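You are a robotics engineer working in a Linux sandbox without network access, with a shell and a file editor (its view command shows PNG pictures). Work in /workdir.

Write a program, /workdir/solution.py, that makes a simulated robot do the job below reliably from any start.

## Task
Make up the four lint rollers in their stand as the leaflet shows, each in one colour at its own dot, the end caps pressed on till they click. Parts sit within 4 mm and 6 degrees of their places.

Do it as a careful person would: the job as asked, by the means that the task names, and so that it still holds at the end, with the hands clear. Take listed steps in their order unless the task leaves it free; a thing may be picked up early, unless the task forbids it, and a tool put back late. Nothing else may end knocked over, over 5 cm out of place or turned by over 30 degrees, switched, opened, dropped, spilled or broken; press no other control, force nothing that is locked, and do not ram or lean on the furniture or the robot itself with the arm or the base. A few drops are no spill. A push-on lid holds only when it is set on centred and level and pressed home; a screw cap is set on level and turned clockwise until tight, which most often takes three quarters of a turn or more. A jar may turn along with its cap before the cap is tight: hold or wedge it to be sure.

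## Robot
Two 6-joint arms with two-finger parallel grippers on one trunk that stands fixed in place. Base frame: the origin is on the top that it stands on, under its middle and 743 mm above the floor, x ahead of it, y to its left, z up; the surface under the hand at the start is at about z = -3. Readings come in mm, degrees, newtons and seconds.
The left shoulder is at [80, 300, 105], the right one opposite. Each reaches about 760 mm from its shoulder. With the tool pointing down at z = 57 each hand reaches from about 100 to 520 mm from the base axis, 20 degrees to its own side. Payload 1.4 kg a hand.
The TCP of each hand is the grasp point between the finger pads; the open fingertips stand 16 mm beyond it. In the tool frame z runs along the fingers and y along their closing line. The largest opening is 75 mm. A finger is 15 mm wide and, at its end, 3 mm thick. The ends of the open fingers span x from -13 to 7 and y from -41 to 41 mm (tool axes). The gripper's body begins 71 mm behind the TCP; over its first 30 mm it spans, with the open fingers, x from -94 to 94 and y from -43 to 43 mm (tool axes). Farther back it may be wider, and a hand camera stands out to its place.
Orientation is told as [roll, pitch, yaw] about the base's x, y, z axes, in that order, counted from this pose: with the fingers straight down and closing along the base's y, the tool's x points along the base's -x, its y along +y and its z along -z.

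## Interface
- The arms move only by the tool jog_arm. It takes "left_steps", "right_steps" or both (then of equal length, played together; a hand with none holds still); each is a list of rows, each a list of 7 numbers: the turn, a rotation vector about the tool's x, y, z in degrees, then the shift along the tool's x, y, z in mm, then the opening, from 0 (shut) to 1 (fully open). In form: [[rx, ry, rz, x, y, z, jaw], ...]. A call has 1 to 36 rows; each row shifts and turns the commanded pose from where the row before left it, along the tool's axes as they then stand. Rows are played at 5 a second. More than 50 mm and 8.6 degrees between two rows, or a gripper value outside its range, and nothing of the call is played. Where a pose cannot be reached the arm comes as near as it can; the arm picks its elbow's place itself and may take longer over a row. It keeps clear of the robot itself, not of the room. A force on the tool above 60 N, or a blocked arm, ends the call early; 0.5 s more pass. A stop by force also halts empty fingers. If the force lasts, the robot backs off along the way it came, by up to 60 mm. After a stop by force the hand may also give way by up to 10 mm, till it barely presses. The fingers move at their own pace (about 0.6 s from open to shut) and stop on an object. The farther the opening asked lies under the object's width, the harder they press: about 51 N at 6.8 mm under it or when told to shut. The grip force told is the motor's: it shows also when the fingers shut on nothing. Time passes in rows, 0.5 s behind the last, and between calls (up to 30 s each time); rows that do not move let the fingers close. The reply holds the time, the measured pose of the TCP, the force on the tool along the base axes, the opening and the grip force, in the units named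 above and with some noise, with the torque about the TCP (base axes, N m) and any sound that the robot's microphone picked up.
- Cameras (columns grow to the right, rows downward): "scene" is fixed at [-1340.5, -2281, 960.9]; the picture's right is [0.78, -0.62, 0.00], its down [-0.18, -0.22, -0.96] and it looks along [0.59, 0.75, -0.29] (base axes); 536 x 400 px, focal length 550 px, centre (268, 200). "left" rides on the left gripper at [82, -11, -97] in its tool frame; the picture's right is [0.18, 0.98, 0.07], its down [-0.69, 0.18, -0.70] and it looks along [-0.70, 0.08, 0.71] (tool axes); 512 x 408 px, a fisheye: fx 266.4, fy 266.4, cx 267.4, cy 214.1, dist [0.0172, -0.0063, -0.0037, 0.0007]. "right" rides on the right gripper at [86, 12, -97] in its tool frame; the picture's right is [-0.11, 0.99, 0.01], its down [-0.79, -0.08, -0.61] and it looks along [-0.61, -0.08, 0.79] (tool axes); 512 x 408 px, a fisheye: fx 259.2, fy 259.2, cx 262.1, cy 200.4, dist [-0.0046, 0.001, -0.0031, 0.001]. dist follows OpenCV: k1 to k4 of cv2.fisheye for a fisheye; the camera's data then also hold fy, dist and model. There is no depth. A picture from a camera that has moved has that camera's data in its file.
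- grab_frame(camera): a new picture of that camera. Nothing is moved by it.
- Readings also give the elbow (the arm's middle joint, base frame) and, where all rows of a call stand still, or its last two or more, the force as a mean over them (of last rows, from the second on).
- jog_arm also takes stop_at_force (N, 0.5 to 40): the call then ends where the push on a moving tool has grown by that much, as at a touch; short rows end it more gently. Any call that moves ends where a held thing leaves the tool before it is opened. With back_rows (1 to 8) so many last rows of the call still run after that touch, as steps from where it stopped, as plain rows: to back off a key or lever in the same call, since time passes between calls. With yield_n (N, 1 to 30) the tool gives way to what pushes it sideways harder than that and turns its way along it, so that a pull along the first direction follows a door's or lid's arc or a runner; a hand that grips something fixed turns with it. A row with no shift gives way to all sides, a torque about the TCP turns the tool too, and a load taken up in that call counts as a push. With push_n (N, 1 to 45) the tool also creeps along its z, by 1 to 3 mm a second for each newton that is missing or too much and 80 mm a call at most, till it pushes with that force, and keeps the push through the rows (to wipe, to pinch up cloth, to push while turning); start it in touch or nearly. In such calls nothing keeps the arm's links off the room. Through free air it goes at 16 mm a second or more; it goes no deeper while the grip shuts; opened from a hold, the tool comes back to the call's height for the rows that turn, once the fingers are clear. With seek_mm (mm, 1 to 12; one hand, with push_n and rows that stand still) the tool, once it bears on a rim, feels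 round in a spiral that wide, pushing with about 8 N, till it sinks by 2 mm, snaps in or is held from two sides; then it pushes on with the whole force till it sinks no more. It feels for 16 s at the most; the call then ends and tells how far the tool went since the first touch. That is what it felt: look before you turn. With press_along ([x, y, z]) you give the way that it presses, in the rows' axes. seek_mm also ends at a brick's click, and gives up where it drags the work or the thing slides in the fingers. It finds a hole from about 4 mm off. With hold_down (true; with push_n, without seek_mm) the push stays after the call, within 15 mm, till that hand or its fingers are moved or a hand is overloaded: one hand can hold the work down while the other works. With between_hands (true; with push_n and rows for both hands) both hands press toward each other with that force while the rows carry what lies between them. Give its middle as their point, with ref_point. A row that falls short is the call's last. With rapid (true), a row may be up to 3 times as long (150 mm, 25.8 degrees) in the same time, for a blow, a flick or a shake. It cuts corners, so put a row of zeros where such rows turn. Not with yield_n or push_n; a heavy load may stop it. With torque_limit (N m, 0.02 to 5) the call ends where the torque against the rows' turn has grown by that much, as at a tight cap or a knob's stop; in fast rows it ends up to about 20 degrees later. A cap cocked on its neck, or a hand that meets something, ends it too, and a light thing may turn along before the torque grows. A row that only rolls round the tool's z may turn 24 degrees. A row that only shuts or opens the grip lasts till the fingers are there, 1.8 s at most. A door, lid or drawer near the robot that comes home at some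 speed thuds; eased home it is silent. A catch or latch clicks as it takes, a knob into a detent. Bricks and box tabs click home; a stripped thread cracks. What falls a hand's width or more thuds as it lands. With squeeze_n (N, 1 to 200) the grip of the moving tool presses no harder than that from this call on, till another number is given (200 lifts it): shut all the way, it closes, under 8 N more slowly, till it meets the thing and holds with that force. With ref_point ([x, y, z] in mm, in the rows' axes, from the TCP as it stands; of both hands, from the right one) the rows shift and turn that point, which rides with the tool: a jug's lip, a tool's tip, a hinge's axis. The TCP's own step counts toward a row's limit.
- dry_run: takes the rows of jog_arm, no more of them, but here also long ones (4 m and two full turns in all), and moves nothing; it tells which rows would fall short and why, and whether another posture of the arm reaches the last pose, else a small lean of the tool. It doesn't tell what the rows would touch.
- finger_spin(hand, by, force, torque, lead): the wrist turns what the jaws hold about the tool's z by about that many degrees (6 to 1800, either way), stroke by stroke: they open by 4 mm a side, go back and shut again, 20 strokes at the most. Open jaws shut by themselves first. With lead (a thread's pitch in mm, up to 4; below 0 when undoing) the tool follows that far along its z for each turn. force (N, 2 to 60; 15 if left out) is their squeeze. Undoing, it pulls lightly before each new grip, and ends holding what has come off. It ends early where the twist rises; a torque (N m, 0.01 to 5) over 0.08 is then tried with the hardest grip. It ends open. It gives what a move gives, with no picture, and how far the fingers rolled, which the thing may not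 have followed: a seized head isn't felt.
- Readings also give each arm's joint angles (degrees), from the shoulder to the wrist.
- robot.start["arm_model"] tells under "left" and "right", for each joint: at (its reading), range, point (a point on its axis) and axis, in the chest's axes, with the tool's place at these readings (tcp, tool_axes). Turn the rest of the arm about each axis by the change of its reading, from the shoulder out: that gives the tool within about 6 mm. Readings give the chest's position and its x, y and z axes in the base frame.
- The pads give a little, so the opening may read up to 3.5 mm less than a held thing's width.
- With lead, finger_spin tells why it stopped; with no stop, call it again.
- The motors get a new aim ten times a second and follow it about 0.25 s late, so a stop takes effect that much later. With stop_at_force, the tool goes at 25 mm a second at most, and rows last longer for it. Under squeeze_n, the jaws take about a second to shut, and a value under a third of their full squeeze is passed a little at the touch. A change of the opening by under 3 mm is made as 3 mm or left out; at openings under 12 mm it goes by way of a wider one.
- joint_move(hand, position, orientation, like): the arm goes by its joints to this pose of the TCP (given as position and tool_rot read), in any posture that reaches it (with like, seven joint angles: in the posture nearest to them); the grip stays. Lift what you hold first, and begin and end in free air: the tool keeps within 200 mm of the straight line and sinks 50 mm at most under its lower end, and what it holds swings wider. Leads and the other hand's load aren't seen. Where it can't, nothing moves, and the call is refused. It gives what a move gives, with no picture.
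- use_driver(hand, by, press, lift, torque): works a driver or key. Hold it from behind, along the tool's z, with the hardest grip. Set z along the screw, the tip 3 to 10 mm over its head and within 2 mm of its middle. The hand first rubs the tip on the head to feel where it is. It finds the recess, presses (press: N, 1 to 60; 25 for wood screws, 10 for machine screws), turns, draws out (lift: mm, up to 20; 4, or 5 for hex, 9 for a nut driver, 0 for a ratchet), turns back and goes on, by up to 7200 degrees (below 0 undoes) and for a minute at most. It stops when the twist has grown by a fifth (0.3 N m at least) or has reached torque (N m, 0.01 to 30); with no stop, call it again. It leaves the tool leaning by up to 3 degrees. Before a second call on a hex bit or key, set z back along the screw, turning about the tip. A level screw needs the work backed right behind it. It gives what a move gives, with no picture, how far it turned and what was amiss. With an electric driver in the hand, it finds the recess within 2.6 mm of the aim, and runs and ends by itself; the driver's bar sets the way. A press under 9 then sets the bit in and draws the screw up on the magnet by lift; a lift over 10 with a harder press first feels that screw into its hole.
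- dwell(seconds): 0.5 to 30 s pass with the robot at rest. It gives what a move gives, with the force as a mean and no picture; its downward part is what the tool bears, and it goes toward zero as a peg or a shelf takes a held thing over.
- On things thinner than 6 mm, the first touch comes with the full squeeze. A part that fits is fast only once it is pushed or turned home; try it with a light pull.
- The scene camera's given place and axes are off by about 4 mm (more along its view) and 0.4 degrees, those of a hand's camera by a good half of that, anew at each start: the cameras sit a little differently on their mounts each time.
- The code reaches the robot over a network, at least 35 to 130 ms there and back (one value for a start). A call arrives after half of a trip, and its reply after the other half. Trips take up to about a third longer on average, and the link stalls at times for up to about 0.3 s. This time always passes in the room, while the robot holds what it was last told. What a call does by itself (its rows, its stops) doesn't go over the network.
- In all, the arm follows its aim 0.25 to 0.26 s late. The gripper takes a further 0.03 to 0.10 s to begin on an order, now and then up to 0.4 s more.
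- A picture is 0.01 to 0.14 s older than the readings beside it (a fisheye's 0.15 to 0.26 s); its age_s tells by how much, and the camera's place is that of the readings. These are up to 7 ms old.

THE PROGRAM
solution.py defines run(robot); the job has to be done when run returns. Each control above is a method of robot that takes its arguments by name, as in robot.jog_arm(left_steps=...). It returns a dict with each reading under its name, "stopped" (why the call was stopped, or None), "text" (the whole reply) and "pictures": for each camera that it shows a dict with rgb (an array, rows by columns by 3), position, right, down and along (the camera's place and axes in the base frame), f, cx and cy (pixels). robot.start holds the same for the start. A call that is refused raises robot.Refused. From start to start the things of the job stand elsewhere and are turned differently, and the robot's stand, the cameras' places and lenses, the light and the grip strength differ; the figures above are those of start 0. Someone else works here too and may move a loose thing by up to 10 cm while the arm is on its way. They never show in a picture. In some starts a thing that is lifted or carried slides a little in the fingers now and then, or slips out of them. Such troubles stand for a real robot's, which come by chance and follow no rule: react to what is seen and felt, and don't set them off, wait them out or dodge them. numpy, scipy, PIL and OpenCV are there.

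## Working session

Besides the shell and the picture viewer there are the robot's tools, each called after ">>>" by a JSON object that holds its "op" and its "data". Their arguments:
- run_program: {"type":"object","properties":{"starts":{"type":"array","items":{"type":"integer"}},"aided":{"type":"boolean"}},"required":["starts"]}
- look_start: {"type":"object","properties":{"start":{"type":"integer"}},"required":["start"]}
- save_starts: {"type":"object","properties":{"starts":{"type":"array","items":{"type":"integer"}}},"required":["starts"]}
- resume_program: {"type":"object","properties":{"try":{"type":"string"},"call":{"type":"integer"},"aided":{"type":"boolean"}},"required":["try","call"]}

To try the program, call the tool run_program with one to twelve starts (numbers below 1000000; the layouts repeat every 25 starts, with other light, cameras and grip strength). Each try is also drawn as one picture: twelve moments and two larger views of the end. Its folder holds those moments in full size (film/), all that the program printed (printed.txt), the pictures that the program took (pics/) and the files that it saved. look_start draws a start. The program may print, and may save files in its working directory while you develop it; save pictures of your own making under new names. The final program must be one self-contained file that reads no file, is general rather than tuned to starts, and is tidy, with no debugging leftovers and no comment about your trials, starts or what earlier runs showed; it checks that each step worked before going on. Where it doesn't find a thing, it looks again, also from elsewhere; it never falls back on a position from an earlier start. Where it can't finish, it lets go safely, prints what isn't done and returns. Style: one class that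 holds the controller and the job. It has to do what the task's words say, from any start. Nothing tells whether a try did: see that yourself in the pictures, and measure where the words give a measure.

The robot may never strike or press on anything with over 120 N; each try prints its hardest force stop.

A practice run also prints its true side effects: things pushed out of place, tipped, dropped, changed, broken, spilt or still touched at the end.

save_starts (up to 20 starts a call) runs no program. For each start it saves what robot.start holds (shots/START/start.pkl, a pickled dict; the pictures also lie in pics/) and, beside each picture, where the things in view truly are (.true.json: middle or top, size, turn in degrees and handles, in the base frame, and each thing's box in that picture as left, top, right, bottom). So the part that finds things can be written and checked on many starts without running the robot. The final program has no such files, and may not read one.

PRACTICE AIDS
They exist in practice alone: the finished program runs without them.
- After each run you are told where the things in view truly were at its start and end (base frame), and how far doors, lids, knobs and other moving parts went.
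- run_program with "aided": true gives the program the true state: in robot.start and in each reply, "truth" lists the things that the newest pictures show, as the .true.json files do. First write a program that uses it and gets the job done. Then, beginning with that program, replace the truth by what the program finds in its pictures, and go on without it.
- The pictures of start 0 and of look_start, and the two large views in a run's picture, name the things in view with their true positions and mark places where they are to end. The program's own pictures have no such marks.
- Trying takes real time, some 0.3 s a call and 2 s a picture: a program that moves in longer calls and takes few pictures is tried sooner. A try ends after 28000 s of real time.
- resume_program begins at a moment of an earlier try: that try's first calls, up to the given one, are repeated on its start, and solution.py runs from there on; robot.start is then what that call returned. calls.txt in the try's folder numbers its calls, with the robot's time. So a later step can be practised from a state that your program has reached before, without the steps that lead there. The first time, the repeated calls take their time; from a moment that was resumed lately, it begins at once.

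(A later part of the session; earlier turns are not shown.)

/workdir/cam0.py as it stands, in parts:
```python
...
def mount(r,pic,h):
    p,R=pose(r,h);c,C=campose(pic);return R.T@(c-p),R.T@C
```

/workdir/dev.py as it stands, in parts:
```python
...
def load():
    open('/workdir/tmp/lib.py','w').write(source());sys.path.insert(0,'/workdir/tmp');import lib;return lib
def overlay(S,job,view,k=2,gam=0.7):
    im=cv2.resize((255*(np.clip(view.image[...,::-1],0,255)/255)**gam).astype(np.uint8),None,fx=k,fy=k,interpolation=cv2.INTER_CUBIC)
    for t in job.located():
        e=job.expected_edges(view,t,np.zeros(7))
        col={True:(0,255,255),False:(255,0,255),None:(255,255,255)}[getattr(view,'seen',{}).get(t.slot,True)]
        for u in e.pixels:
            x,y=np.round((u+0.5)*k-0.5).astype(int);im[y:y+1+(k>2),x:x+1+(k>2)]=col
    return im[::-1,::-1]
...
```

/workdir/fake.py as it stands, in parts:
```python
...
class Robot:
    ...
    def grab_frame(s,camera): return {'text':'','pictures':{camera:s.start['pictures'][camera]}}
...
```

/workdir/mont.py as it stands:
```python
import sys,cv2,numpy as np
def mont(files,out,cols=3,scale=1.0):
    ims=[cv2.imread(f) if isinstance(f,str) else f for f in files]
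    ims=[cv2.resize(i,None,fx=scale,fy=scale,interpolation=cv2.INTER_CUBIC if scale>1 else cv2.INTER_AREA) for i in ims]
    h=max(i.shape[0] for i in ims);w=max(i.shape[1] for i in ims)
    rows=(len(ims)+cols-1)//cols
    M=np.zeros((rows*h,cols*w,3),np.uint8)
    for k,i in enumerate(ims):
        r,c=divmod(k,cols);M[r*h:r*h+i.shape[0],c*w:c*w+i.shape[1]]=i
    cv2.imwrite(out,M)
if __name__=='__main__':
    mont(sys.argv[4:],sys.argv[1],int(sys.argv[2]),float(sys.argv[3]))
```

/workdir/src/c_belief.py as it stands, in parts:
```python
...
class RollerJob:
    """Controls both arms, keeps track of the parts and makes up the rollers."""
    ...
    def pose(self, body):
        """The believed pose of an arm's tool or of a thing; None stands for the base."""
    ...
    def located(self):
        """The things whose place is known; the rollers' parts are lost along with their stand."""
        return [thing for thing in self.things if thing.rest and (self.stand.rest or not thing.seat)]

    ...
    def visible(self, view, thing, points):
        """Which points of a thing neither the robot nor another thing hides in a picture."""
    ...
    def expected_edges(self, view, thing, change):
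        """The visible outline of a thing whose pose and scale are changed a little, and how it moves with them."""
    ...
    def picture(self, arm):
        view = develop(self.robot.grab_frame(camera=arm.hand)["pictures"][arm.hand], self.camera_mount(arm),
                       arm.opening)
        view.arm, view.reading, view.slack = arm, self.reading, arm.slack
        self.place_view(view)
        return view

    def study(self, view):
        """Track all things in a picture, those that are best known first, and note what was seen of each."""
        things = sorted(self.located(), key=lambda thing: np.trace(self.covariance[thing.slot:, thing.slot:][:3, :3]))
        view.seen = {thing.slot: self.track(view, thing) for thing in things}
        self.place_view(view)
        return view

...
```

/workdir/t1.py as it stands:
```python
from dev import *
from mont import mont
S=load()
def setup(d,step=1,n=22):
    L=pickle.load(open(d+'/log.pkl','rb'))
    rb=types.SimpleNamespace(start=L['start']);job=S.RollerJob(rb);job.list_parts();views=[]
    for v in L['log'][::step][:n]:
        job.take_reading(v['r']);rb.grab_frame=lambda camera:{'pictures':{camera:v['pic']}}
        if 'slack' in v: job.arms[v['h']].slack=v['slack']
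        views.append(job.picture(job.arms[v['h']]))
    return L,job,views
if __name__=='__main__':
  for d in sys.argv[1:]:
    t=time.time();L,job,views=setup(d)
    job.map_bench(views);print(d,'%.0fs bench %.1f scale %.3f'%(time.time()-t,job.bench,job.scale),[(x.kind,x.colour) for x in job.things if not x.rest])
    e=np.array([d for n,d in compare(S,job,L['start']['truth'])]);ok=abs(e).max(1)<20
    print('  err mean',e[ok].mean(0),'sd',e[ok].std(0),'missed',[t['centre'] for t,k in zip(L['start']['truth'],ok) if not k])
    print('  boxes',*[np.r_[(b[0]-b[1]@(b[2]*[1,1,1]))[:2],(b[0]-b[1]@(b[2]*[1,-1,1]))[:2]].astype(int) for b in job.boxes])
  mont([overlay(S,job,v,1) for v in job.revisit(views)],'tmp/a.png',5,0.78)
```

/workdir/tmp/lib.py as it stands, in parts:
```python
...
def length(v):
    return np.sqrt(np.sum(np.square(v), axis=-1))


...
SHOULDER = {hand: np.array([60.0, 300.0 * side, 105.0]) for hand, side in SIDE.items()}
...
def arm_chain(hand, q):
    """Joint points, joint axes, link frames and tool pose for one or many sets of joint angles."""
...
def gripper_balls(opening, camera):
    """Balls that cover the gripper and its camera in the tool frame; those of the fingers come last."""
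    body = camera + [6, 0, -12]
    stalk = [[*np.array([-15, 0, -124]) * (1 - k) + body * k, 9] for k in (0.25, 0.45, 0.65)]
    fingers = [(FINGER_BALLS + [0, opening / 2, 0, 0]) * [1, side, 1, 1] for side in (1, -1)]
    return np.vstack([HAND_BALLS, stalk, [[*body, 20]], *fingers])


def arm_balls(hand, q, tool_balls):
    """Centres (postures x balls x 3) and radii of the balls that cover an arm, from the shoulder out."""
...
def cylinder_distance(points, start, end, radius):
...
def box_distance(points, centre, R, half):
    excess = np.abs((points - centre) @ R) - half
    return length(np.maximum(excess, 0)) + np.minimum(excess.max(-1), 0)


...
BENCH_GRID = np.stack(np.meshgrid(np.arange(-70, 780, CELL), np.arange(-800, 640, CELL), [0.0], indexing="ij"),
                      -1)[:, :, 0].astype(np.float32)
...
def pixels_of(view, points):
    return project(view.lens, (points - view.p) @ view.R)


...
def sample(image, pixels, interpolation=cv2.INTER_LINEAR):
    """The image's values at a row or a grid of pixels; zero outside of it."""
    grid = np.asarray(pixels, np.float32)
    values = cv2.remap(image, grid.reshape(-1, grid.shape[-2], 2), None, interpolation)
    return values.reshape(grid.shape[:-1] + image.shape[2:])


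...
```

```bash
cd /workdir && for s in 0 2 4 5; do echo == $s; grep -E 'MOVE|SETB|placed|PRESS|!!|END|Error|SURVEY' runs/022_start$s/log.txt | cut -c1-150 | awk '/placed/{printf "%s\n",$0;next}{print}' | head -26; done; cat show.py
```

```text
== 0
78 SURVEY bench -4.7 scale 1.036 missing []
78 MOVE t=83 real=90 rhandle right ('handle', 'orange') merit 2.4 lean 75 h 118 slide 0 [ 200. -429.   23.] [ 64. -36.  70. -19.   7.   2.]
126  placed 0.17364163141179523 [-0.1   0.63 -0.  ] tilt 0.3
126 MOVE t=149 real=161 ghandle right ('handle', 'blue') merit 1.7 lean 80 h 117 slide 0 [ 217. -540.   25.] [ 76. -63.  79.  -3.  39.   8.]
174  placed 0.6801281734520509 [-0.87  0.8  -0.  ] tilt 0.1
174 MOVE t=206 real=226 rhandle left ('handle', 'red') merit 4.5 lean 65 h 71 slide 0 [124.  -9.  12.] [-76.  29.  11. -16.  -2.  -1.]
208   !! jog_arm left hand out of reach, approached as far as the arm can: row 1 (row 1: the arm can't take that pose from this posture; short by 0.0 
213  placed -0.3737546232298598 [ 0.22 -0.38 -0.  ] tilt 0.3
216 MOVE t=262 real=288 ghandle left ('handle', 'green') merit 4.1 lean 65 h 71 slide 0 [42. -8. 12.] [-88.  34.  -5.  31. -61. -57.]
305 SETBACK the green handle does not go on ['carry_out', 'carry_out', 'set_down', 'engage']
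344 MOVE t=372 real=444 ghandle left ('handle', 'green') merit 4.1 lean 65 h 71 slide 0 [ 40. -10.  13.] [-88.  34.  -5.  31. -61. -57.]
406  placed 0.5122872209760091 [-0.    0.94 -0.  ] tilt 2.2
410 MOVE t=445 real=534 ohandle right ('handle', 'orange') merit 3.8 lean 70 h 70 slide 0 [ 209. -483.   25.] [ 71. -25.  71. -24.  22.   9.]
454  placed -0.21571967317456262 [-0.21  0.25  0.  ] tilt 0.4
454 MOVE t=502 real=595 bhandle right ('handle', 'blue') merit 3.3 lean 75 h 118 slide 0 [ 191. -375.   25.] [ 82. -49.  70.   6.  53.  22.]
491  placed -0.3534581352947088 [-0.05 -0.19  0.  ] tilt 0.3
491 MOVE t=557 real=654 bring right ('ring', 'blue') merit 2.4 lean 45 h 18 slide 10 [301. -83.  -2.] [ 69. -27.  40.  46.  34.  43.]
541  placed 0.4463694990872332 [ 0.16  0.58 -0.  ] tilt 1.0
541 MOVE t=628 real=738 oring right [ 330. -100.    0.] merit 2.3 lean 15 h 19 slide 0 [ 288. -281.   -2.] [ 36.  14.  23.  39.  -6. -23.]
571  placed -0.0015209247023095784 [-0.57 -1.07  0.  ] tilt 0.0
571 MOVE t=676 real=782 oring left ('ring', 'orange') merit 3.3 lean 45 h 18 slide 10 [ 329. -101.   -3.] [-63. -13.  33.  25.   0.   0.]
580 SETBACK the orange ring is not where it was ['carry_out', 'carry_out', 'pick_up']
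584 MOVE t=697 real=799 oring left ('ring', 'orange') merit 3.3 lean 45 h 18 slide 10 [ 329. -101.   -3.] [-63. -13.  33.  25.   0.   0.]
591 SETBACK the orange ring is not where it was ['carry_out', 'carry_out', 'pick_up']
595 MOVE t=711 real=811 oring left ('ring', 'orange') merit 3.3 lean 45 h 18 slide 10 [ 329. -101.   -3.] [-63. -13.  33.  25.   0.   0.]
601 SETBACK the orange ring is not where it was ['carry_out', 'carry_out', 'pick_up']
== 2
78 SURVEY bench -3.5 scale 1.018 missing []
78 MOVE t=78 real=83 ohandle right ('handle', 'orange') merit 3.5 lean 85 h 114 slide 0 [ 243. -451.   24.] [ 75.  -4.  62. -49.  55.   7.]
119  placed 0.2847469304463811 [0.44 0.55 0.  ] tilt 0.4
119 MOVE t=135 real=140 bhandle right ('handle', 'blue') merit 3.3 lean 80 h 115 slide 0 [ 240. -346.   24.] [ 67. -29.  71. -28.  47.  11.]
132   !! jog_arm stopped in row 8 (right hand): the held thing left the tool; the commanded pose is now the measured one
133 SETBACK stopped in row 8 (right hand): the held thing left the tool; the commanded pose is now the measured one ['carry_out', 'carry_out', 'pick_u
140 MOVE t=164 real=164 bhandle right ('handle', 'blue') merit 3.3 lean 80 h 115 slide 0 [ 245. -343.   24.] [ 67. -30.  71. -27.  46.  11.]
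175  placed 0.32197680058728906 [ 0.01 -0.05  0.  ] tilt 0.3
175 MOVE t=203 real=204 ghandle right ('handle', 'green') merit 2.3 lean 75 h 69 slide 10 [ 246. -508.   25.] [ 64. -34.  73.  -6.  61.  29.]
214  placed 0.29784668069284065 [-0.43 -0.38  0.  ] tilt 0.3
214 MOVE t=249 real=257 rhandle right ('handle', 'red') merit 3.0 lean 75 h 69 slide 10 [ 242. -398.   24.] [ 53. -41.  73.  10.  66.  39.]
248  placed 0.07269089215698725 [ 0.22 -0.55 -0.  ] tilt 0.0
248 MOVE t=292 real=307 bring right ('ring', 'blue') merit 2.7 lean 45 h 18 slide 10 [379. -63.  -3.] [ 54. -18.  36.  33.  24.  26.]
258 SETBACK the blue ring is not where it was ['carry_out', 'carry_out', 'pick_up']
266 MOVE t=323 real=330 bring right ('ring', 'blue') merit 2.5 lean 35 h 19 slide 40 [378. -91.  -3.] [ 39. -10.  19.  50. -17. -26.]
303  placed -0.0012402157325402507 [-0.16 -0.16  0.  ] tilt 0.4
303 MOVE t=367 real=383 rring right ('ring', 'red') merit 2.8 lean 35 h 19 slide 40 [ 394. -149.   -3.] [ 15. -32.  33.  54.  -2.  -4.]
339  placed 0.5267335705696897 [ 0.17 -0.13 -0.  ] tilt 1.1
339 MOVE t=415 real=436 oring right [170. -60.   0.] merit 2.5 lean 10 h 19 slide 0 [ 375. -228.   -3.] [66.  4. 35. 41. -1. -4.]
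364  placed 0.05883375771401855 [-1.   -0.21  0.  ] tilt 0.0
364 MOVE t=452 real=476 oring left ('ring', 'orange') merit 3.5 lean 45 h 18 slide 10 [169. -60.  -3.] [-53. -10.  31.  24.  -2.  -2.]
375 SETBACK the orange ring is not where it was ['carry_out', 'carry_out', 'pick_up']
380 MOVE t=475 real=494 oring left ('ring', 'orange') merit 3.5 lean 45 h 18 slide 10 [171. -61.  -3.] [-53.  -9.  30.  24.  -1.  -2.]
389 SETBACK the orange ring is not where it was ['carry_out', 'carry_out', 'pick_up']
392 MOVE t=490 real=507 oring left ('ring', 'orange') merit 3.5 lean 45 h 18 slide 10 [170. -60.  -3.] [-53.  -9.  30.  24.  -1.  -2.]
403 SETBACK the orange ring is not where it was ['carry_out', 'carry_out', 'pick_up']
== 4
79 SURVEY bench -4.7 scale 0.961 missing []
79 MOVE t=86 real=95 ohandle right ('handle', 'orange') merit 3.4 lean 85 h 108 slide 0 [ 244. -409.   22.] [ 71.  -2.  63. -55.  42.   5.]
118  placed 1.3936778856577512 [ 0.26  0.4  -0.  ] tilt 0.2
118 MOVE t=148 real=156 bhandle right ('handle', 'blue') merit 3.5 lean 80 h 109 slide 0 [ 241. -306.   20.] [ 70. -19.  68. -33.  52.  13.]
166  placed 0.1496163876267103 [-0.78 -0.43  0.01] tilt 0.4
166 MOVE t=210 real=218 ghandle right ('handle', 'green') merit 3.0 lean 75 h 65 slide 16 [ 244. -460.   20.] [ 65. -33.  74. -14.  55.  23.]
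204  placed -0.015755357815600047 [-0.61  0.18  0.  ] tilt 0.6
204 MOVE t=258 real=278 rhandle right ('handle', 'red') merit 2.9 lean 75 h 65 slide 10 [ 247. -362.   24.] [ 61. -38.  72.  11.  68.  43.]
241  placed 0.19341123848940056 [ 0.16 -0.24 -0.  ] tilt 0.2
241 MOVE t=308 real=330 oring left ('ring', 'orange') merit 2.8 lean 45 h 18 slide 10 [ 362. -222.   -3.] [-50. -11.  34.  23.   2.   1.]
281  placed -0.09807810521073389 [-0.24  0.32  0.  ] tilt 1.2
281 MOVE t=361 real=391 rring right ('ring', 'red') merit 3.2 lean 45 h 18 slide 10 [389. -52.  -4.] [ 20. -42.  50.  37.  -5.  -5.]
329  placed -0.13384088230259672 [ 0.38 -0.26 -0.  ] tilt 0.6
332 MOVE t=426 real=471 bring right ('ring', 'blue') merit 3.3 lean 45 h 18 slide 10 [128. -44.  -4.] [ 57. -13.  33.  32.  27.  31.]
377  placed 0.507555159490901 [ 0.15 -0.02 -0.  ] tilt 1.2
377 MOVE t=484 real=541 gring right ('ring', 'green') merit 3.6 lean 45 h 18 slide 10 [219. 161.  -4.] [ 46. -28.  44.  33.  20.  21.]
386 SETBACK the green ring is not where it was ['carry_out', 'carry_out', 'pick_up']
389 MOVE t=503 real=555 gring right ('ring', 'green') merit 3.6 lean 45 h 18 slide 10 [220. 161.  -4.] [ 46. -28.  44.  33.  20.  21.]
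397 SETBACK the green ring is not where it was ['carry_out', 'carry_out', 'pick_up']
400 MOVE t=518 real=567 gring right ('ring', 'green') merit 3.6 lean 45 h 18 slide 10 [220. 161.  -4.] [ 46. -28.  44.  33.  20.  21.]
408 SETBACK the green ring is not where it was ['carry_out', 'carry_out', 'pick_up']
411 MOVE t=533 real=579 gring right ('ring', 'green') merit 3.6 lean 45 h 18 slide 10 [219. 161.  -4.] [ 46. -28.  44.  33.  20.  21.]
419 SETBACK the green ring is not where it was ['carry_out', 'carry_out', 'pick_up']
422 MOVE t=549 real=591 gring right ('ring', 'green') merit 3.6 lean 45 h 18 slide 10 [219. 161.  -4.] [ 46. -28.  44.  33.  20.  21.]
431 SETBACK the green ring is not where it was ['carry_out', 'carry_out', 'pick_up']
434 MOVE t=565 real=604 gring right ('ring', 'green') merit 3.6 lean 45 h 18 slide 10 [219. 161.  -4.] [ 46. -28.  44.  33.  20.  21.]
== 5
82 SURVEY bench -8.2 scale 0.926 missing []
82 MOVE t=100 real=104 ohandle right ('handle', 'orange') merit 3.4 lean 80 h 105 slide 0 [ 191. -417.   18.] [ 71. -12.  67. -42.  39.   8.]
130  placed 0.2888110961658548 [-0.05  0.73 -0.  ] tilt 0.1
130 MOVE t=160 real=169 bhandle right ('handle', 'blue') merit 3.2 lean 75 h 105 slide 0 [ 201. -325.   16.] [ 68. -29.  69. -19.  45.  16.]
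187  placed 0.044047294550419794 [-0.02  0.2  -0.  ] tilt 0.2
187 MOVE t=228 real=245 ghandle right ('handle', 'green') merit 3.8 lean 70 h 63 slide 0 [ 185. -469.   19.] [ 66. -28.  71.  -1.  59.  37.]
241  placed -0.4923664285489366 [ 0.03  0.03 -0.  ] tilt 0.4
241 MOVE t=286 real=321 rhandle right ('handle', 'red') merit 3.6 lean 70 h 63 slide 0 [ 196. -370.   19.] [ 53. -45.  77.   6.  56.  33.]
282  placed -0.34564576744981784 [ 0.31 -0.35 -0.  ] tilt 0.2
282 MOVE t=335 real=379 oring left ('ring', 'orange') merit 3.0 lean 45 h 18 slide 10 [ 364. -205.   -6.] [-55. -10.  34.  21.  -5.  -5.]
320  placed 0.1087239274593498 [-0.21 -0.67 -0.  ] tilt 0.7
320 MOVE t=380 real=429 bring left ('ring', 'blue') merit 3.1 lean 30 h 19 slide 30 [383. -51.  -6.] [-58.  16.  -5.  49.   5.   9.]
360  placed 0.00940425085937852 [-0.4  0.4  0. ] tilt 0.4
360 MOVE t=429 real=488 rring right ('ring', 'red') merit 3.4 lean 45 h 18 slide 10 [ 389. -133.   -6.] [ 19. -42.  51.  36.  -2.  -2.]
398  placed 0.2505773162775963 [ 0.12  0.31 -0.  ] tilt 0.6
398 MOVE t=474 real=542 gring left [170. -80.   0.] merit 2.5 lean 20 h 19 slide 0 [485. 264.  -6.] [-73.  23.  12.  37.   9.  26.]
424  placed 0.05211346110596082 [-0.62  2.34  0.  ] tilt 0.0
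424 MOVE t=512 real=577 gring right ('ring', 'green') merit 3.5 lean 45 h 18 slide 10 [169. -78.  -5.] [ 46. -29.  45.  34.  23.  26.]
428   !! jog_arm right hand out of reach, approached as far as the arm can: row 8 (row 8: the arm would meet the robot's body; short by 9.0 mm and 2.0
432   !! jog_arm right hand out of reach, approached as far as the arm can: row 3 (row 3: the arm would meet the robot's body; short by 8.0 mm and 0.0
434   !! jog_arm right hand out of reach, approached as far as the arm can: row 2 (row 2: the arm would meet the robot's body; short by 5.0 mm and 0.0
436   !! jog_arm right hand out of reach, approached as far as the arm can: row 2 (row 2: the arm would meet the robot's body; short by 5.0 mm and 0.0
438   !! jog_arm right hand out of reach, approached as far as the arm can: row 2 (row 2: the arm would meet the robot's body; short by 4.0 mm and 0.0
440   !! jog_arm right hand out of reach, approached as far as the arm can: row 2 (row 2: the arm would meet the robot's body; short by 6.0 mm and 0.0
442   !! jog_arm right hand out of reach, approached as far as the arm can: row 2 (row 2: the arm would meet the robot's body; short by 5.0 mm and 0.0
444   !! jog_arm right hand out of reach, approached as far as the arm can: row 1 (row 1: the arm would meet the robot's body; short by 5.0 mm and 0.0
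"""show.py run n1 n2 ... : overlays of logged pictures (after studying them)"""
from dev import *
from mont import mont
import os
S=load()
def at(d,n):
    fs=sorted(glob.glob(d+'/v*.pkl'));f=min(fs,key=lambda f:abs(int(f[-8:-4])-n))
    st,h,pic=pickle.load(open(f,'rb'));j=S.RollerJob.__new__(S.RollerJob);vars(j).update(st);j.robot=S.Record(grab_frame=lambda camera:{'pictures':{camera:pic}})
    return j,j.picture(j.arms[h])
def rd(x): return glob.glob('/workdir/runs/'+(x.replace('_','_start') if '_' in x else x+'*'))[0]
if __name__=='__main__':
    k=float(os.environ.get('K',1.5));ims=[]
    for n in sys.argv[2:]:
        j,v=at(rd(sys.argv[1]),int(n));j.study(v);im=overlay(S,j,v,k)[int(float(os.environ.get('TOP',100))*k):].copy();cv2.putText(im,n,(5,20),0,0.7,(0,0,255),2);ims.append(im)
    mont(ims,'tmp/a.png',min(len(ims),int(os.environ.get('C',2))),1)
```

```bash
cd /workdir && sed -n '/^571 MOVE/,/^591 SETB/p' runs/022_start0/log.txt | cut -c1-200;  sed -n '/^364 MOVE/,/^375 SETB/p' runs/022_start2/log.txt | cut -c1-200;  sed -n '/^377 MOVE/,/^386 SETB/p' runs/022_start4/log.txt | cut -c1-200; sed -n '/^424 MOVE/,/^470 /p' runs/022_start5/log.txt | cut -c1-170 | head -12;  grep -h '!!' runs/022_*/log.txt | sed 's/^[0-9]* *//; s/row [0-9]*//g; s/short by.*//' | sort | uniq -c | sort -rn | head
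```

```text
571 MOVE t=676 real=782 oring left ('ring', 'orange') merit 3.3 lean 45 h 18 slide 10 [ 329. -101.   -3.] [-63. -13.  33.  25.   0.   0.]
579   look left seen 9 missed oring
580    glide [322.2 -60.   51. ] err [-2.1  1.   0.1] F [-1.7, 2.1, -0.5]
580 SETBACK the orange ring is not where it was ['carry_out', 'carry_out', 'pick_up']
584   look right seen 13 missed
584 MOVE t=697 real=799 oring left ('ring', 'orange') merit 3.3 lean 45 h 18 slide 10 [ 329. -101.   -3.] [-63. -13.  33.  25.   0.   0.]
590   look left seen 9 missed oring
591    glide [322.2 -59.9  51. ] err [-1.  -0.7  0.6] F [-3.2, 1.6, 0.6]
591 SETBACK the orange ring is not where it was ['carry_out', 'carry_out', 'pick_up']
364 MOVE t=452 real=476 oring left ('ring', 'orange') merit 3.5 lean 45 h 18 slide 10 [169. -60.  -3.] [-53. -10.  31.  24.  -2.  -2.]
371   look left seen 6 missed
372    glide [164.6 -52.4  25.1] err [ 0.1  1.8 -0.4] F [-0.8, 2.2, -0.1]
374   look left seen 4 missed oring
375    glide [154.7 -21.   50.5] err [1.5 0.4 1.5] F [1.8, -2.1, -0.2]
375 SETBACK the orange ring is not where it was ['carry_out', 'carry_out', 'pick_up']
377 MOVE t=484 real=541 gring right ('ring', 'green') merit 3.6 lean 45 h 18 slide 10 [219. 161.  -4.] [ 46. -28.  44.  33.  20.  21.]
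382   look right seen 7 missed
383    glide [214.7 148.4  23.9] err [-0.9  1.3  0.7] F [-2.3, -2.5, 0.3]
385   look right seen 5 missed gring
386    glide [204.9 121.7  49.5] err [0.7 1.2 1.3] F [1.5, 3.4, -0.8]
386 SETBACK the green ring is not where it was ['carry_out', 'carry_out', 'pick_up']
424 MOVE t=512 real=577 gring right ('ring', 'green') merit 3.5 lean 45 h 18 slide 10 [169. -78.  -5.] [ 46. -29.  45.  34.  23.  26.]
428   !! jog_arm right hand out of reach, approached as far as the arm can: row 8 (row 8: the arm would meet the robot's body; short by 9.0 mm and 2.0 degrees)
431   look right seen 11 missed
432   !! jog_arm right hand out of reach, approached as far as the arm can: row 3 (row 3: the arm would meet the robot's body; short by 8.0 mm and 0.0 degrees)
433    glide [157.1 -87.9  22.7] err [-21.5 -10.9  27.1] F [0.0, -1.4, 0.4]
434   !! jog_arm right hand out of reach, approached as far as the arm can: row 2 (row 2: the arm would meet the robot's body; short by 5.0 mm and 0.0 degrees)
435    glide [157.1 -87.9  22.7] err [-20.8  -9.8  26.8] F [-0.8, -0.4, 0.1]
436   !! jog_arm right hand out of reach, approached as far as the arm can: row 2 (row 2: the arm would meet the robot's body; short by 5.0 mm and 0.0 degrees)
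437    glide [157.1 -87.9  22.7] err [-20.1  -9.4  25.3] F [0.5, -0.3, -0.7]
438   !! jog_arm right hand out of reach, approached as far as the arm can: row 2 (row 2: the arm would meet the robot's body; short by 4.0 mm and 0.0 degrees)
439    glide [157.1 -87.9  22.7] err [-18.2  -8.1  24.9] F [0.0, -0.3, 0.2]
440   !! jog_arm right hand out of reach, approached as far as the arm can: row 2 (row 2: the arm would meet the robot's body; short by 6.0 mm and 0.0 degrees)
    104 !! jog_arm right hand out of reach, approached as far as the arm can:  (: the arm would meet the robot's body; 
      1 !! jog_arm stopped in  (right hand): the held thing left the tool; the commanded pose is now the measured one
      1 !! jog_arm left hand out of reach, approached as far as the arm can:  (: the arm can't take that pose from this posture; 
```

```bash
cd /workdir && cat > show.py <<'EOF'
"""show.py run:n ... : overlays of logged pictures (after studying them); run like 022_0; a bare n keeps the run"""
from dev import *
from mont import mont
import os
S=load()
def at(d,n):
    fs=sorted(glob.glob(d+'/v*.pkl'));f=min(fs,key=lambda f:abs(int(f[-8:-4])-n))
    st,h,pic=pickle.load(open(f,'rb'));j=S.RollerJob.__new__(S.RollerJob);vars(j).update(st);j.robot=S.Record(grab_frame=lambda camera:{'pictures':{camera:pic}})
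    return j,j.picture(j.arms[h])
def rd(x): return glob.glob('/workdir/runs/'+(x.replace('_','_start') if '_' in x else x+'*'))[0]
def items(args):
    for a in args:
        if ':' in a: run,a=a.split(':')
        yield rd(run),int(a)
if __name__=='__main__':
    k=float(os.environ.get('K',1.5));ims=[]
    for d,n in items(sys.argv[1:]):
        j,v=at(d,n);j.study(v);im=overlay(S,j,v,k)[int(float(os.environ.get('TOP',100))*k):].copy();cv2.putText(im,str(n),(5,20),0,0.7,(0,0,255),2);ims.append(im)
    mont(ims,'tmp/a.png',min(len(ims),int(os.environ.get('C',2))),1)
EOF
OMP_NUM_THREADS=1 K=1.4 python show.py 022_0:579 022_2:374 022_4:385 022_5:431
```

```text
(no output)
```

View /workdir/tmp/a.png

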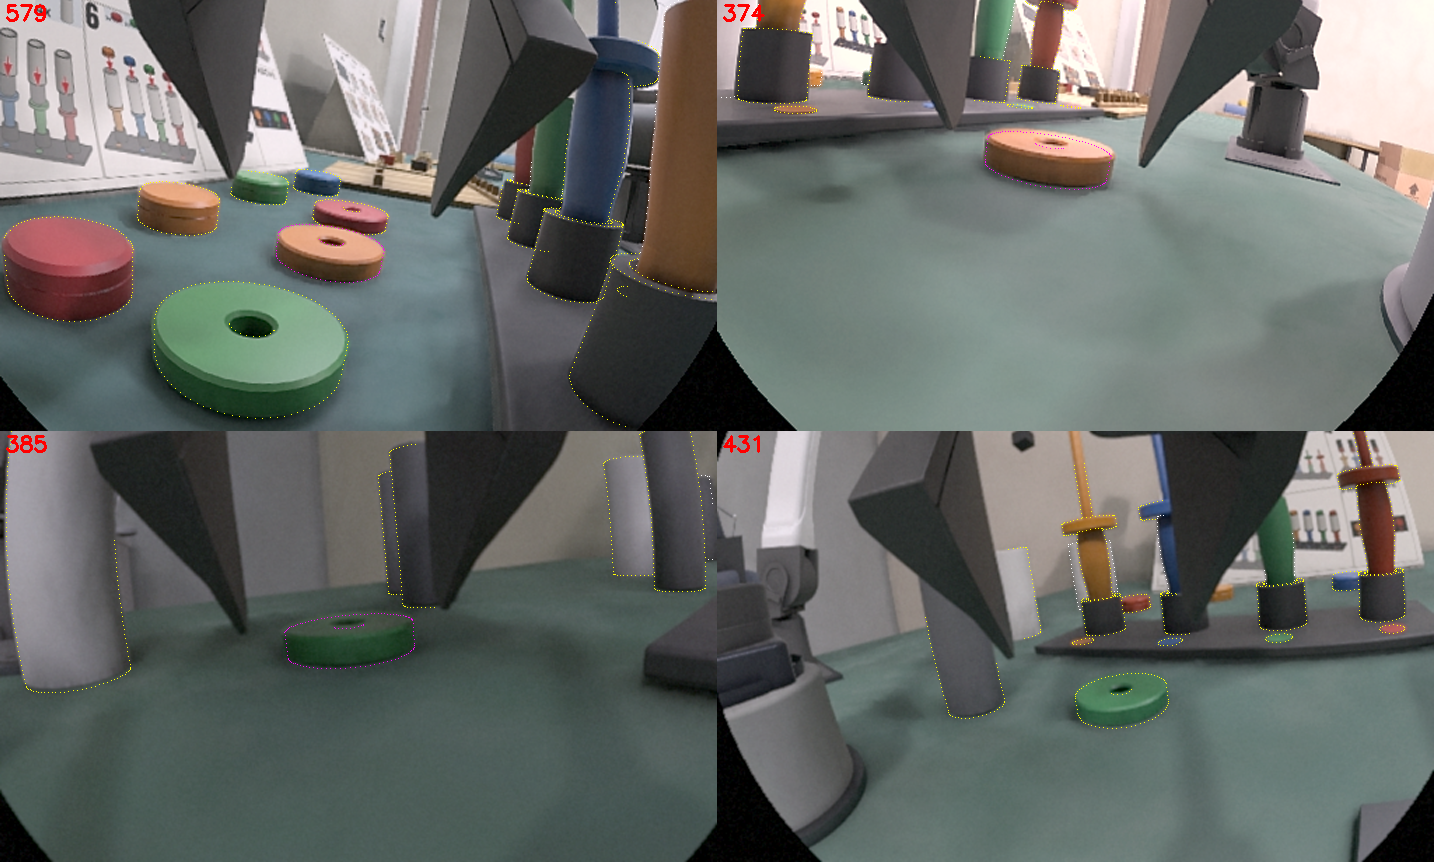

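```bash
cd /workdir && cat > t13.py <<'EOF'
from show import *
ims=[]
PAL=np.array([[128,128,128],[60,70,0],[120,170,200],[0,0,255],[0,140,255],[0,220,0],[255,60,0]],np.uint8)
for d,n in items(sys.argv[1:]):
    j,v=at(d,n);pic=j.robot.grab_frame(v.arm.hand)['pictures'][v.arm.hand]
    print(n,'cast',np.median(pic['rgb']/(v.image+1e-6),(0,1)))
    ims+=[pic['rgb'][::-1,::-1,::-1][100:],PAL[v.paints][::-1,::-1][100:]]
mont(ims,'tmp/a.png',4,0.9)
EOF
OMP_NUM_THREADS=1 python t13.py 022_0:579 022_2:374 371 022_4:385 382 022_0:590
cat > t14.py <<'EOF'
from show import *
for d in sys.argv[1:]:
    d=rd(d);L=pickle.load(open(d+'/log.pkl','rb'))
    for h in S.SIDE:
        rows=[]
        for f in sorted(glob.glob(d+'/v*.pkl'))[::2]:
            st,hh,pic=pickle.load(open(f,'rb'))
            if hh!=h: continue
            j,v=at(d,int(f[-8:-4]));cast=np.log(np.median(pic['rgb']/(v.image+1e-6),(0,1)))
            tone=np.log(pic['rgb']+4.);b=(v.tints==1)&(v.room>0);g=pic['rgb'].max(2)
            w=(v.tints==0)&(v.room>0)&(g>2.5*v.dark)&(g<245)
            f=lambda m:np.median(tone[m]-tone[m][:,1:2],0)[[0,2]] if m.sum()>3000 else [np.nan]*2
            rows.append(np.r_[(cast-cast[1])[[0,2]],f(b),f(w),v.dark])
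        print(d[-6:],h,len(rows),'cast,bench,white',np.nanmedian(rows,0),'sd',np.nanstd(rows,0))
EOF
OMP_NUM_THREADS=1 python t14.py 022_0 022_2 022_4 022_5
```

```text
579 cast [0.97 1.03 1.  ]
374 cast [0.93 1.   1.07]
371 cast [0.94 1.   1.07]
385 cast [1.05 1.07 0.88]
382 cast [1.05 1.07 0.88]
590 cast [0.97 1.03 0.99]
start0 left 35 cast,bench,white [-0.14 -0.03 -0.3   0.   -0.02 -0.04 19.64] sd [0.04 0.01 0.05 0.11 0.   0.01 5.95]
start0 right 45 cast,bench,white [-0.03 -0.04 -0.38  0.    0.01 -0.05 25.73] sd [ 0.04  0.04  0.01  0.01  0.01  0.02 10.67]
start2 left 12 cast,bench,white [ 0.    0.07 -0.22  0.01  0.05  0.05 34.84] sd [0.04 0.01 0.01 0.   0.01 0.01 4.33]
start2 right 33 cast,bench,white [-0.01 -0.03 -0.3  -0.13  0.01 -0.03 41.38] sd [ 0.05  0.03  0.05  0.05  0.    0.03 15.7 ]
start4 left 17 cast,bench,white [-0.05 -0.1  -0.27 -0.16 -0.02 -0.09 28.36] sd [0.02 0.01 0.01 0.   0.   0.03 2.26]
start4 right 33 cast,bench,white [ 0.   -0.21 -0.26 -0.26  0.03 -0.15 15.39] sd [ 0.04  0.05  0.11  0.11  0.03  0.05 10.79]
start5 left 22 cast,bench,white [ 0.   -0.14 -0.2  -0.15  0.03 -0.12 21.61] sd [0.01 0.01 0.01 0.   0.01 0.01 1.94]
start5 right 32 cast,bench,white [-0.07 -0.11 -0.27 -0.14 -0.01 -0.11 22.59] sd [ 0.05  0.03  0.08  0.07  0.01  0.02 11.5 ]
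```

View /workdir/tmp/a.png

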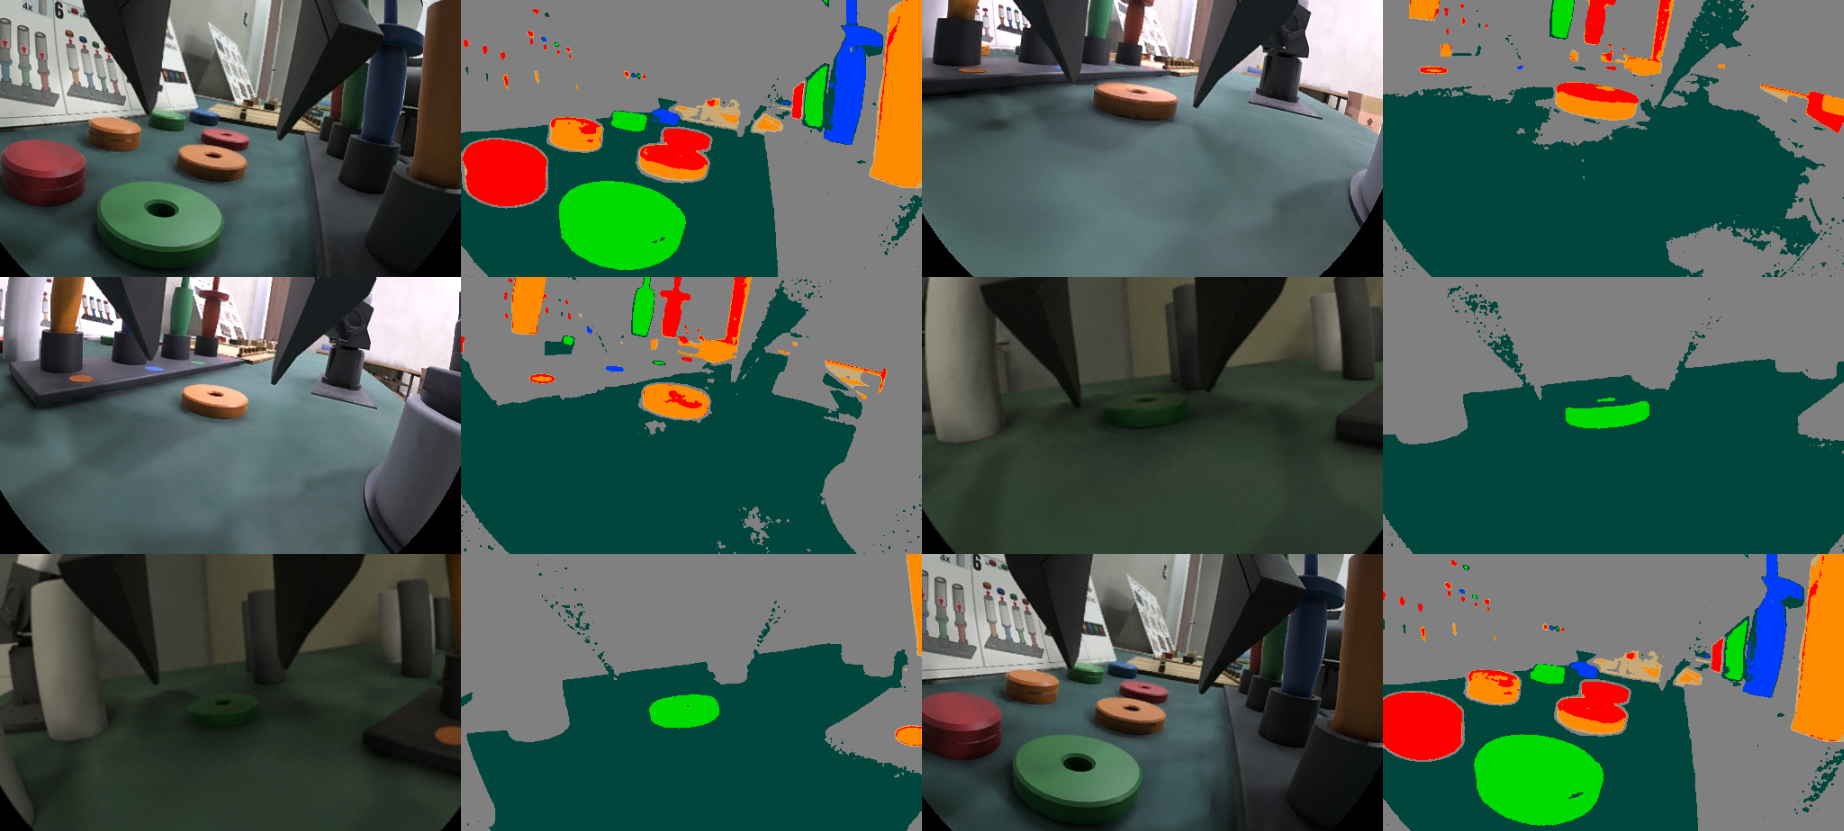

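```bash
cd /workdir && cat > t15.py <<'EOF'
from show import *
import t1
out={}
for r in sys.argv[1:]:
    d=rd(r);L,job,views=t1.setup(d);cast={}
    for h in S.SIDE:
        c=np.array([np.median(l['pic']['rgb']/(v.image+1e-6),(0,1)) for l,v in zip(L['log'],views) if l['h']==h]);cast[h]=np.median(c,0);lc=np.log(c/c[:,1:2])[:,[0,2]]
        print(r,h,np.median(lc,0),lc.std(0))
    D={}
    for f in sorted(glob.glob(d+'/v*.pkl'))[::2]:
        j,v=at(d,int(f[-8:-4]));pic=j.robot.grab_frame(v.arm.hand)['pictures'][v.arm.hand];j.study(v)
        im=cv2.GaussianBlur(pic['rgb'].astype(np.float32),(0,0),0.9)/cast[v.arm.hand].astype(np.float32)
        for t in j.located():
            if t.colour in S.COLOURS and v.seen[t.slot] is not None:
                e=j.expected_edges(v,t,np.zeros(7))
                if len(e.pixels) and S.length(j.pose(t)[0]-v.p)<300: D.setdefault(t.colour,[]).append(S.sample(im,e.pixels-3*e.normals))
        g=S.BENCH_GRID[::8,::8][cv2.erode((job_bare:=pickle.load(open(sorted(glob.glob(d+'/c*.pkl'))[0],'rb'))['bare']),np.ones((9,9)))[::8,::8]>0.7]+S.Z*j.bench if 'g' not in D else D['g'];D['g']=g
        ok=j.visible(v,None,g.astype(float))&(S.length(g-v.p)<350)&(g[:,0]<430)
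        if ok.any(): D.setdefault('bench',[]).append(S.sample(im,S.pixels_of(v,g[ok]))[::3])
    del D['g'];out[r]={k:np.vstack(x) for k,x in D.items()}
pickle.dump(out,open('tmp/col_%s.pkl'%sys.argv[1],'wb'))
EOF
(OMP_NUM_THREADS=1 python t15.py 022_0 022_2 017_1 & OMP_NUM_THREADS=1 python t15.py 022_4 022_5; wait)
cat > t16.py <<'EOF'
from dev import *
from mont import mont
D={}
for f in glob.glob('tmp/col_*.pkl'): D.update(pickle.load(open(f,'rb')))
C=dict(bench=(90,90,0),red=(0,0,255),orange=(0,140,255),green=(0,200,0),blue=(255,60,0));ims=[]
for r,d in sorted(D.items()):
    im=np.full((600,600,3),255,np.uint8)
    for g in np.arange(-1.5,1.6,0.5): k=int(300+g*180);im[k]=im[:,k]=150 if g==0 else 225
    for k in C:
        t=np.log(d[k]+4);x=np.clip(300+180*(t[:,0]-t[:,1]),0,599).astype(int);y=np.clip(300+180*(t[:,2]-t[:,1]),0,599).astype(int);im[y,x]=C[k]
    cv2.putText(im,r,(5,20),0,0.6,(0,0,0));ims.append(im)
mont(ims,'tmp/a.png',3,1)
EOF
python t16.py
```

```text
022_4 left [-0.03 -0.07] [0.01 0.01]
022_4 right [ 0.04 -0.14] [0.   0.01]
022_5 left [ 0.02 -0.1 ] [0.01 0.02]
022_5 right [-0.03 -0.07] [0.01 0.01]
022_0 left [-0.05  0.01] [0.01 0.01]
022_0 right [-0.02  0.  ] [0.01 0.01]
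022_2 left [0.03 0.1 ] [0.02 0.01]
022_2 right [-0. -0.] [0.   0.01]
017_1 left [-0.03 -0.09] [0.01 0.01]
017_1 right [ 0.03 -0.03] [0.01 0.01]
```

View /workdir/tmp/a.png

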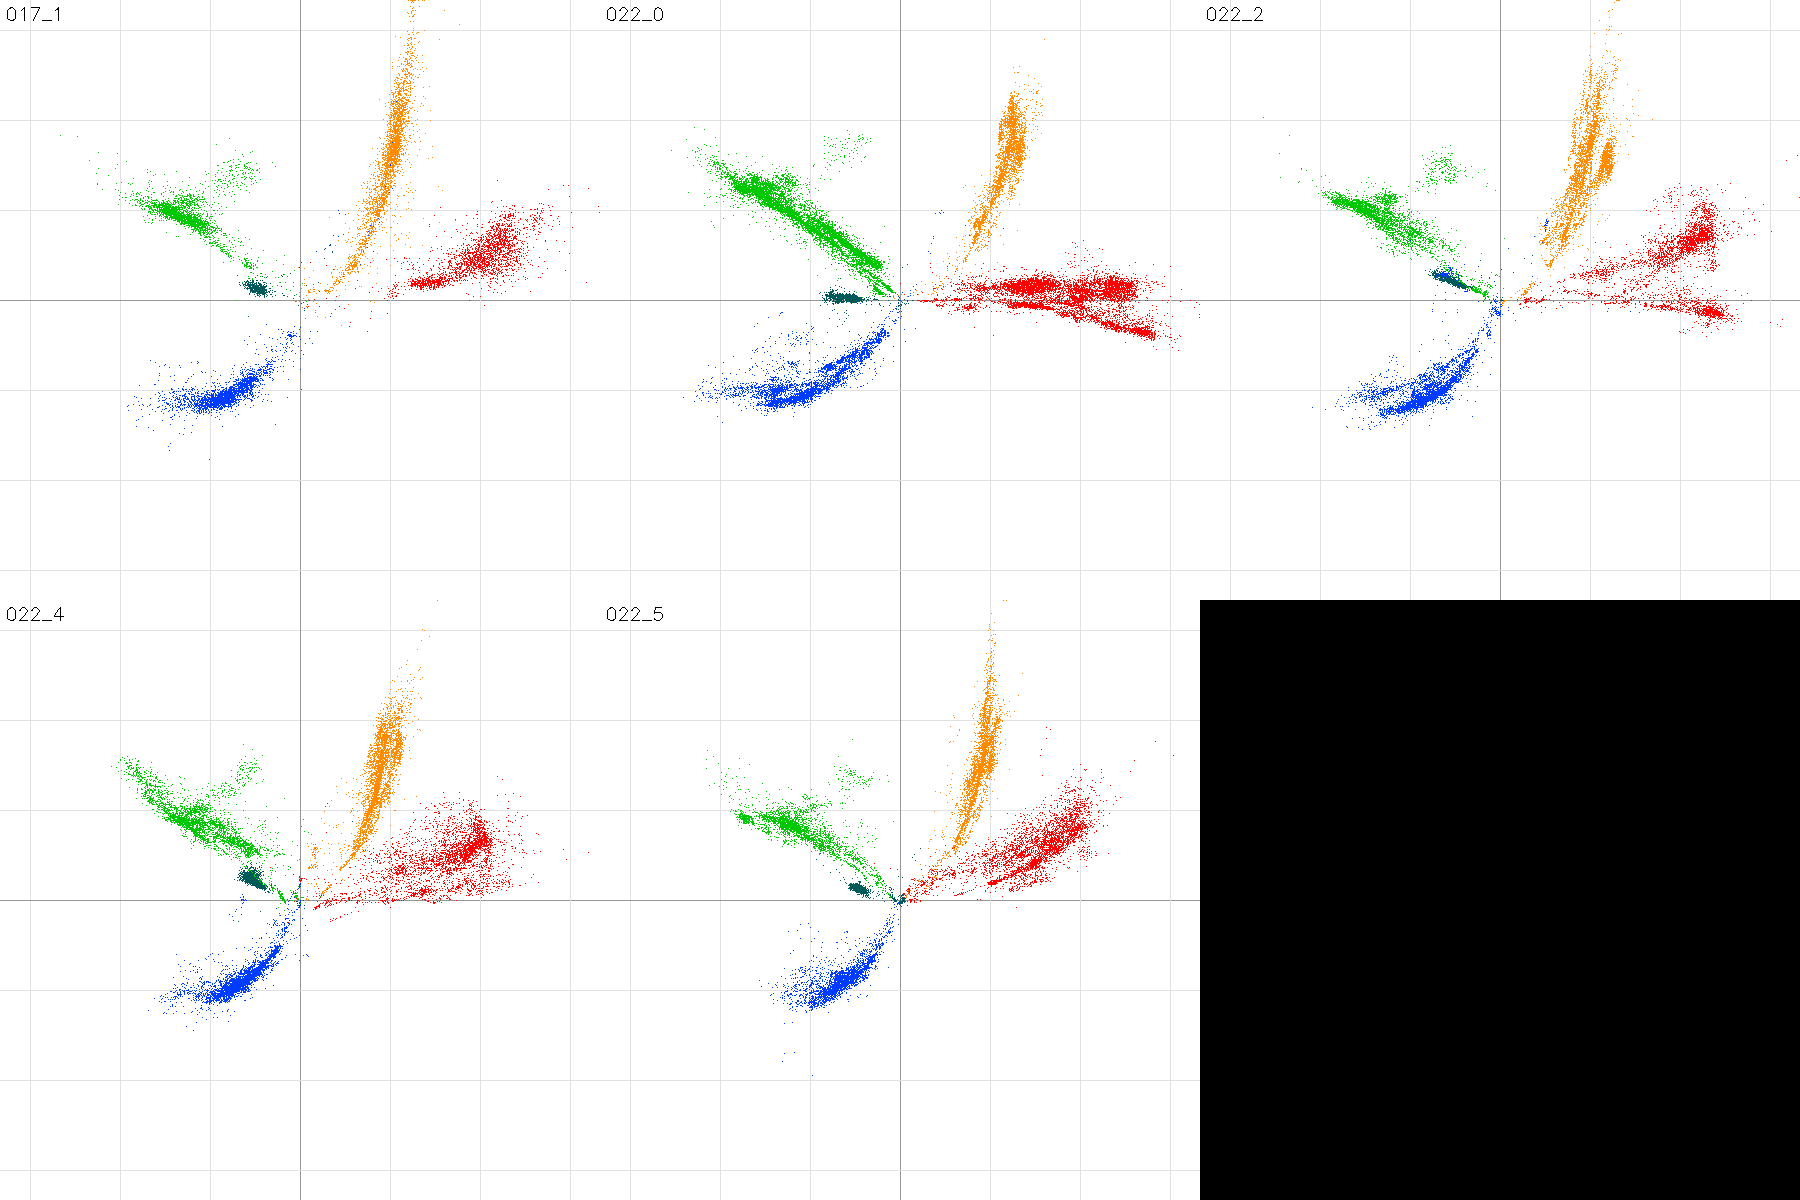

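```bash
cd /workdir && cat > t17.py <<'EOF'
from show import *
D=pickle.load(open(rd('022_5')+'/drives.pkl','rb'))
j,v=at(rd('022_5'),431);arm=j.arms['right']
names=['base']*2+['upper']*4+['fore']*5+['wrist']*3+['hand']*3+['palm']*9+['stalk']*3+['cam']+['fing']*22
for n,h,held,free,q0,goal,cmd,q in D:
    if 427<=n<=436 or n in (448,450):
      for lab,x in (('cmd',cmd),('got',q)):
        c,r=S.arm_balls(h,x[None],S.gripper_balls(70,arm.mount[0]));c=c[0]
        G=S.length(c[:,None]-c)-r[:,None]-r
        own=G[11:,:6];i=np.unravel_index(own.argmin(),own.shape)
        m=np.min([S.cylinder_distance(c,*p)-r for p in S.MAST],0)
        pl=S.box_distance(c,S.SHOULDER[h]*[1,1,0],np.eye(3),np.array([42,105,14]))[11:]-r[11:]
        print(n,lab,x.round(),S.arm_chain(h,x).p.round(),'own %.0f'%own.min(),names[11+i[0]],names[i[1]],'mast %.0f'%m.min(),names[m.argmin()],'plate %.0f'%pl.min(),'cam',c[29].round(),'wrist',S.arm_chain(h,x).points[[3,4]].round().ravel())
EOF
OMP_NUM_THREADS=1 python t17.py; grep -l "dry_run" runs/*/calls.txt | head; grep -h "meet" runs/0[01]*/*.txt | head -5
```

```text
427 cmd [-31.   8.  -6.  39.  43.  31.] [382. -10. 255.] own 195 wrist upper mast 199 base plate 343 cam [380. 123. 235.] wrist [318. 143. 421. 366. 114. 373.]
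427 got [-32.   7.  -6.  41.  42.  32.] [379.  -7. 251.] own 195 wrist upper mast 199 base plate 339 cam [377. 127. 234.] wrist [315. 143. 421. 362. 114. 371.]
429 cmd [ 84. -39.  63.  34.  27.  33.] [ 133. -113.   48.] own 35 cam base mast 53 fing plate 43 cam [  26. -190.   77.] wrist [  70. -199.  265.   74. -160.  203.]
429 got [ 84. -39.  63.  34.  27.  33.] [ 133. -112.   48.] own 35 cam base mast 53 fing plate 43 cam [  26. -190.   76.] wrist [  70. -199.  265.   74. -160.  203.]
433 cmd [ 83. -38.  64.  31.  26.  31.] [ 137. -109.   43.] own 38 cam base mast 51 fing plate 38 cam [  30. -187.   71.] wrist [  73. -197.  260.   78. -157.  198.]
433 got [ 83. -38.  64.  31.  26.  31.] [ 137. -109.   44.] own 38 cam base mast 51 fing plate 38 cam [  30. -187.   71.] wrist [  73. -197.  260.   78. -157.  198.]
435 cmd [ 83. -38.  64.  31.  26.  31.] [ 138. -108.   43.] own 39 cam base mast 51 fing plate 38 cam [  31. -186.   71.] wrist [  73. -196.  259.   78. -156.  197.]
435 got [ 83. -38.  64.  31.  26.  31.] [ 138. -108.   43.] own 39 cam base mast 51 fing plate 38 cam [  31. -186.   71.] wrist [  73. -196.  259.   78. -156.  197.]
runs/002_start1/calls.txt
runs/008_start1/calls.txt
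```

```bash
cd /workdir && ls runs/008_start1 runs/002_start1 | head -30; grep -m3 "dry_run" runs/008_start1/calls.txt | cut -c1-200; head -c 1500 runs/008_start1/printed.txt; grep -i -m6 "short\|reach" runs/002_start1/printed.txt | cut -c1-400
```

```text
runs/002_start1:
calls.txt
film
film.png
pics
printed.txt
solution.py

runs/008_start1:
calls.txt
film
film.png
log.pkl
log.txt
pics
printed.txt
solution.py
2 0.9 s dry_run
3 1.0 s dry_run
32 42.4 s dry_run
right hand would fall short: row 1 (row 1: joint 4 at its end (1 is at the shoulder); short by 193.0 mm and 0.0 degrees; no clear posture reaches the last pose from here)
```

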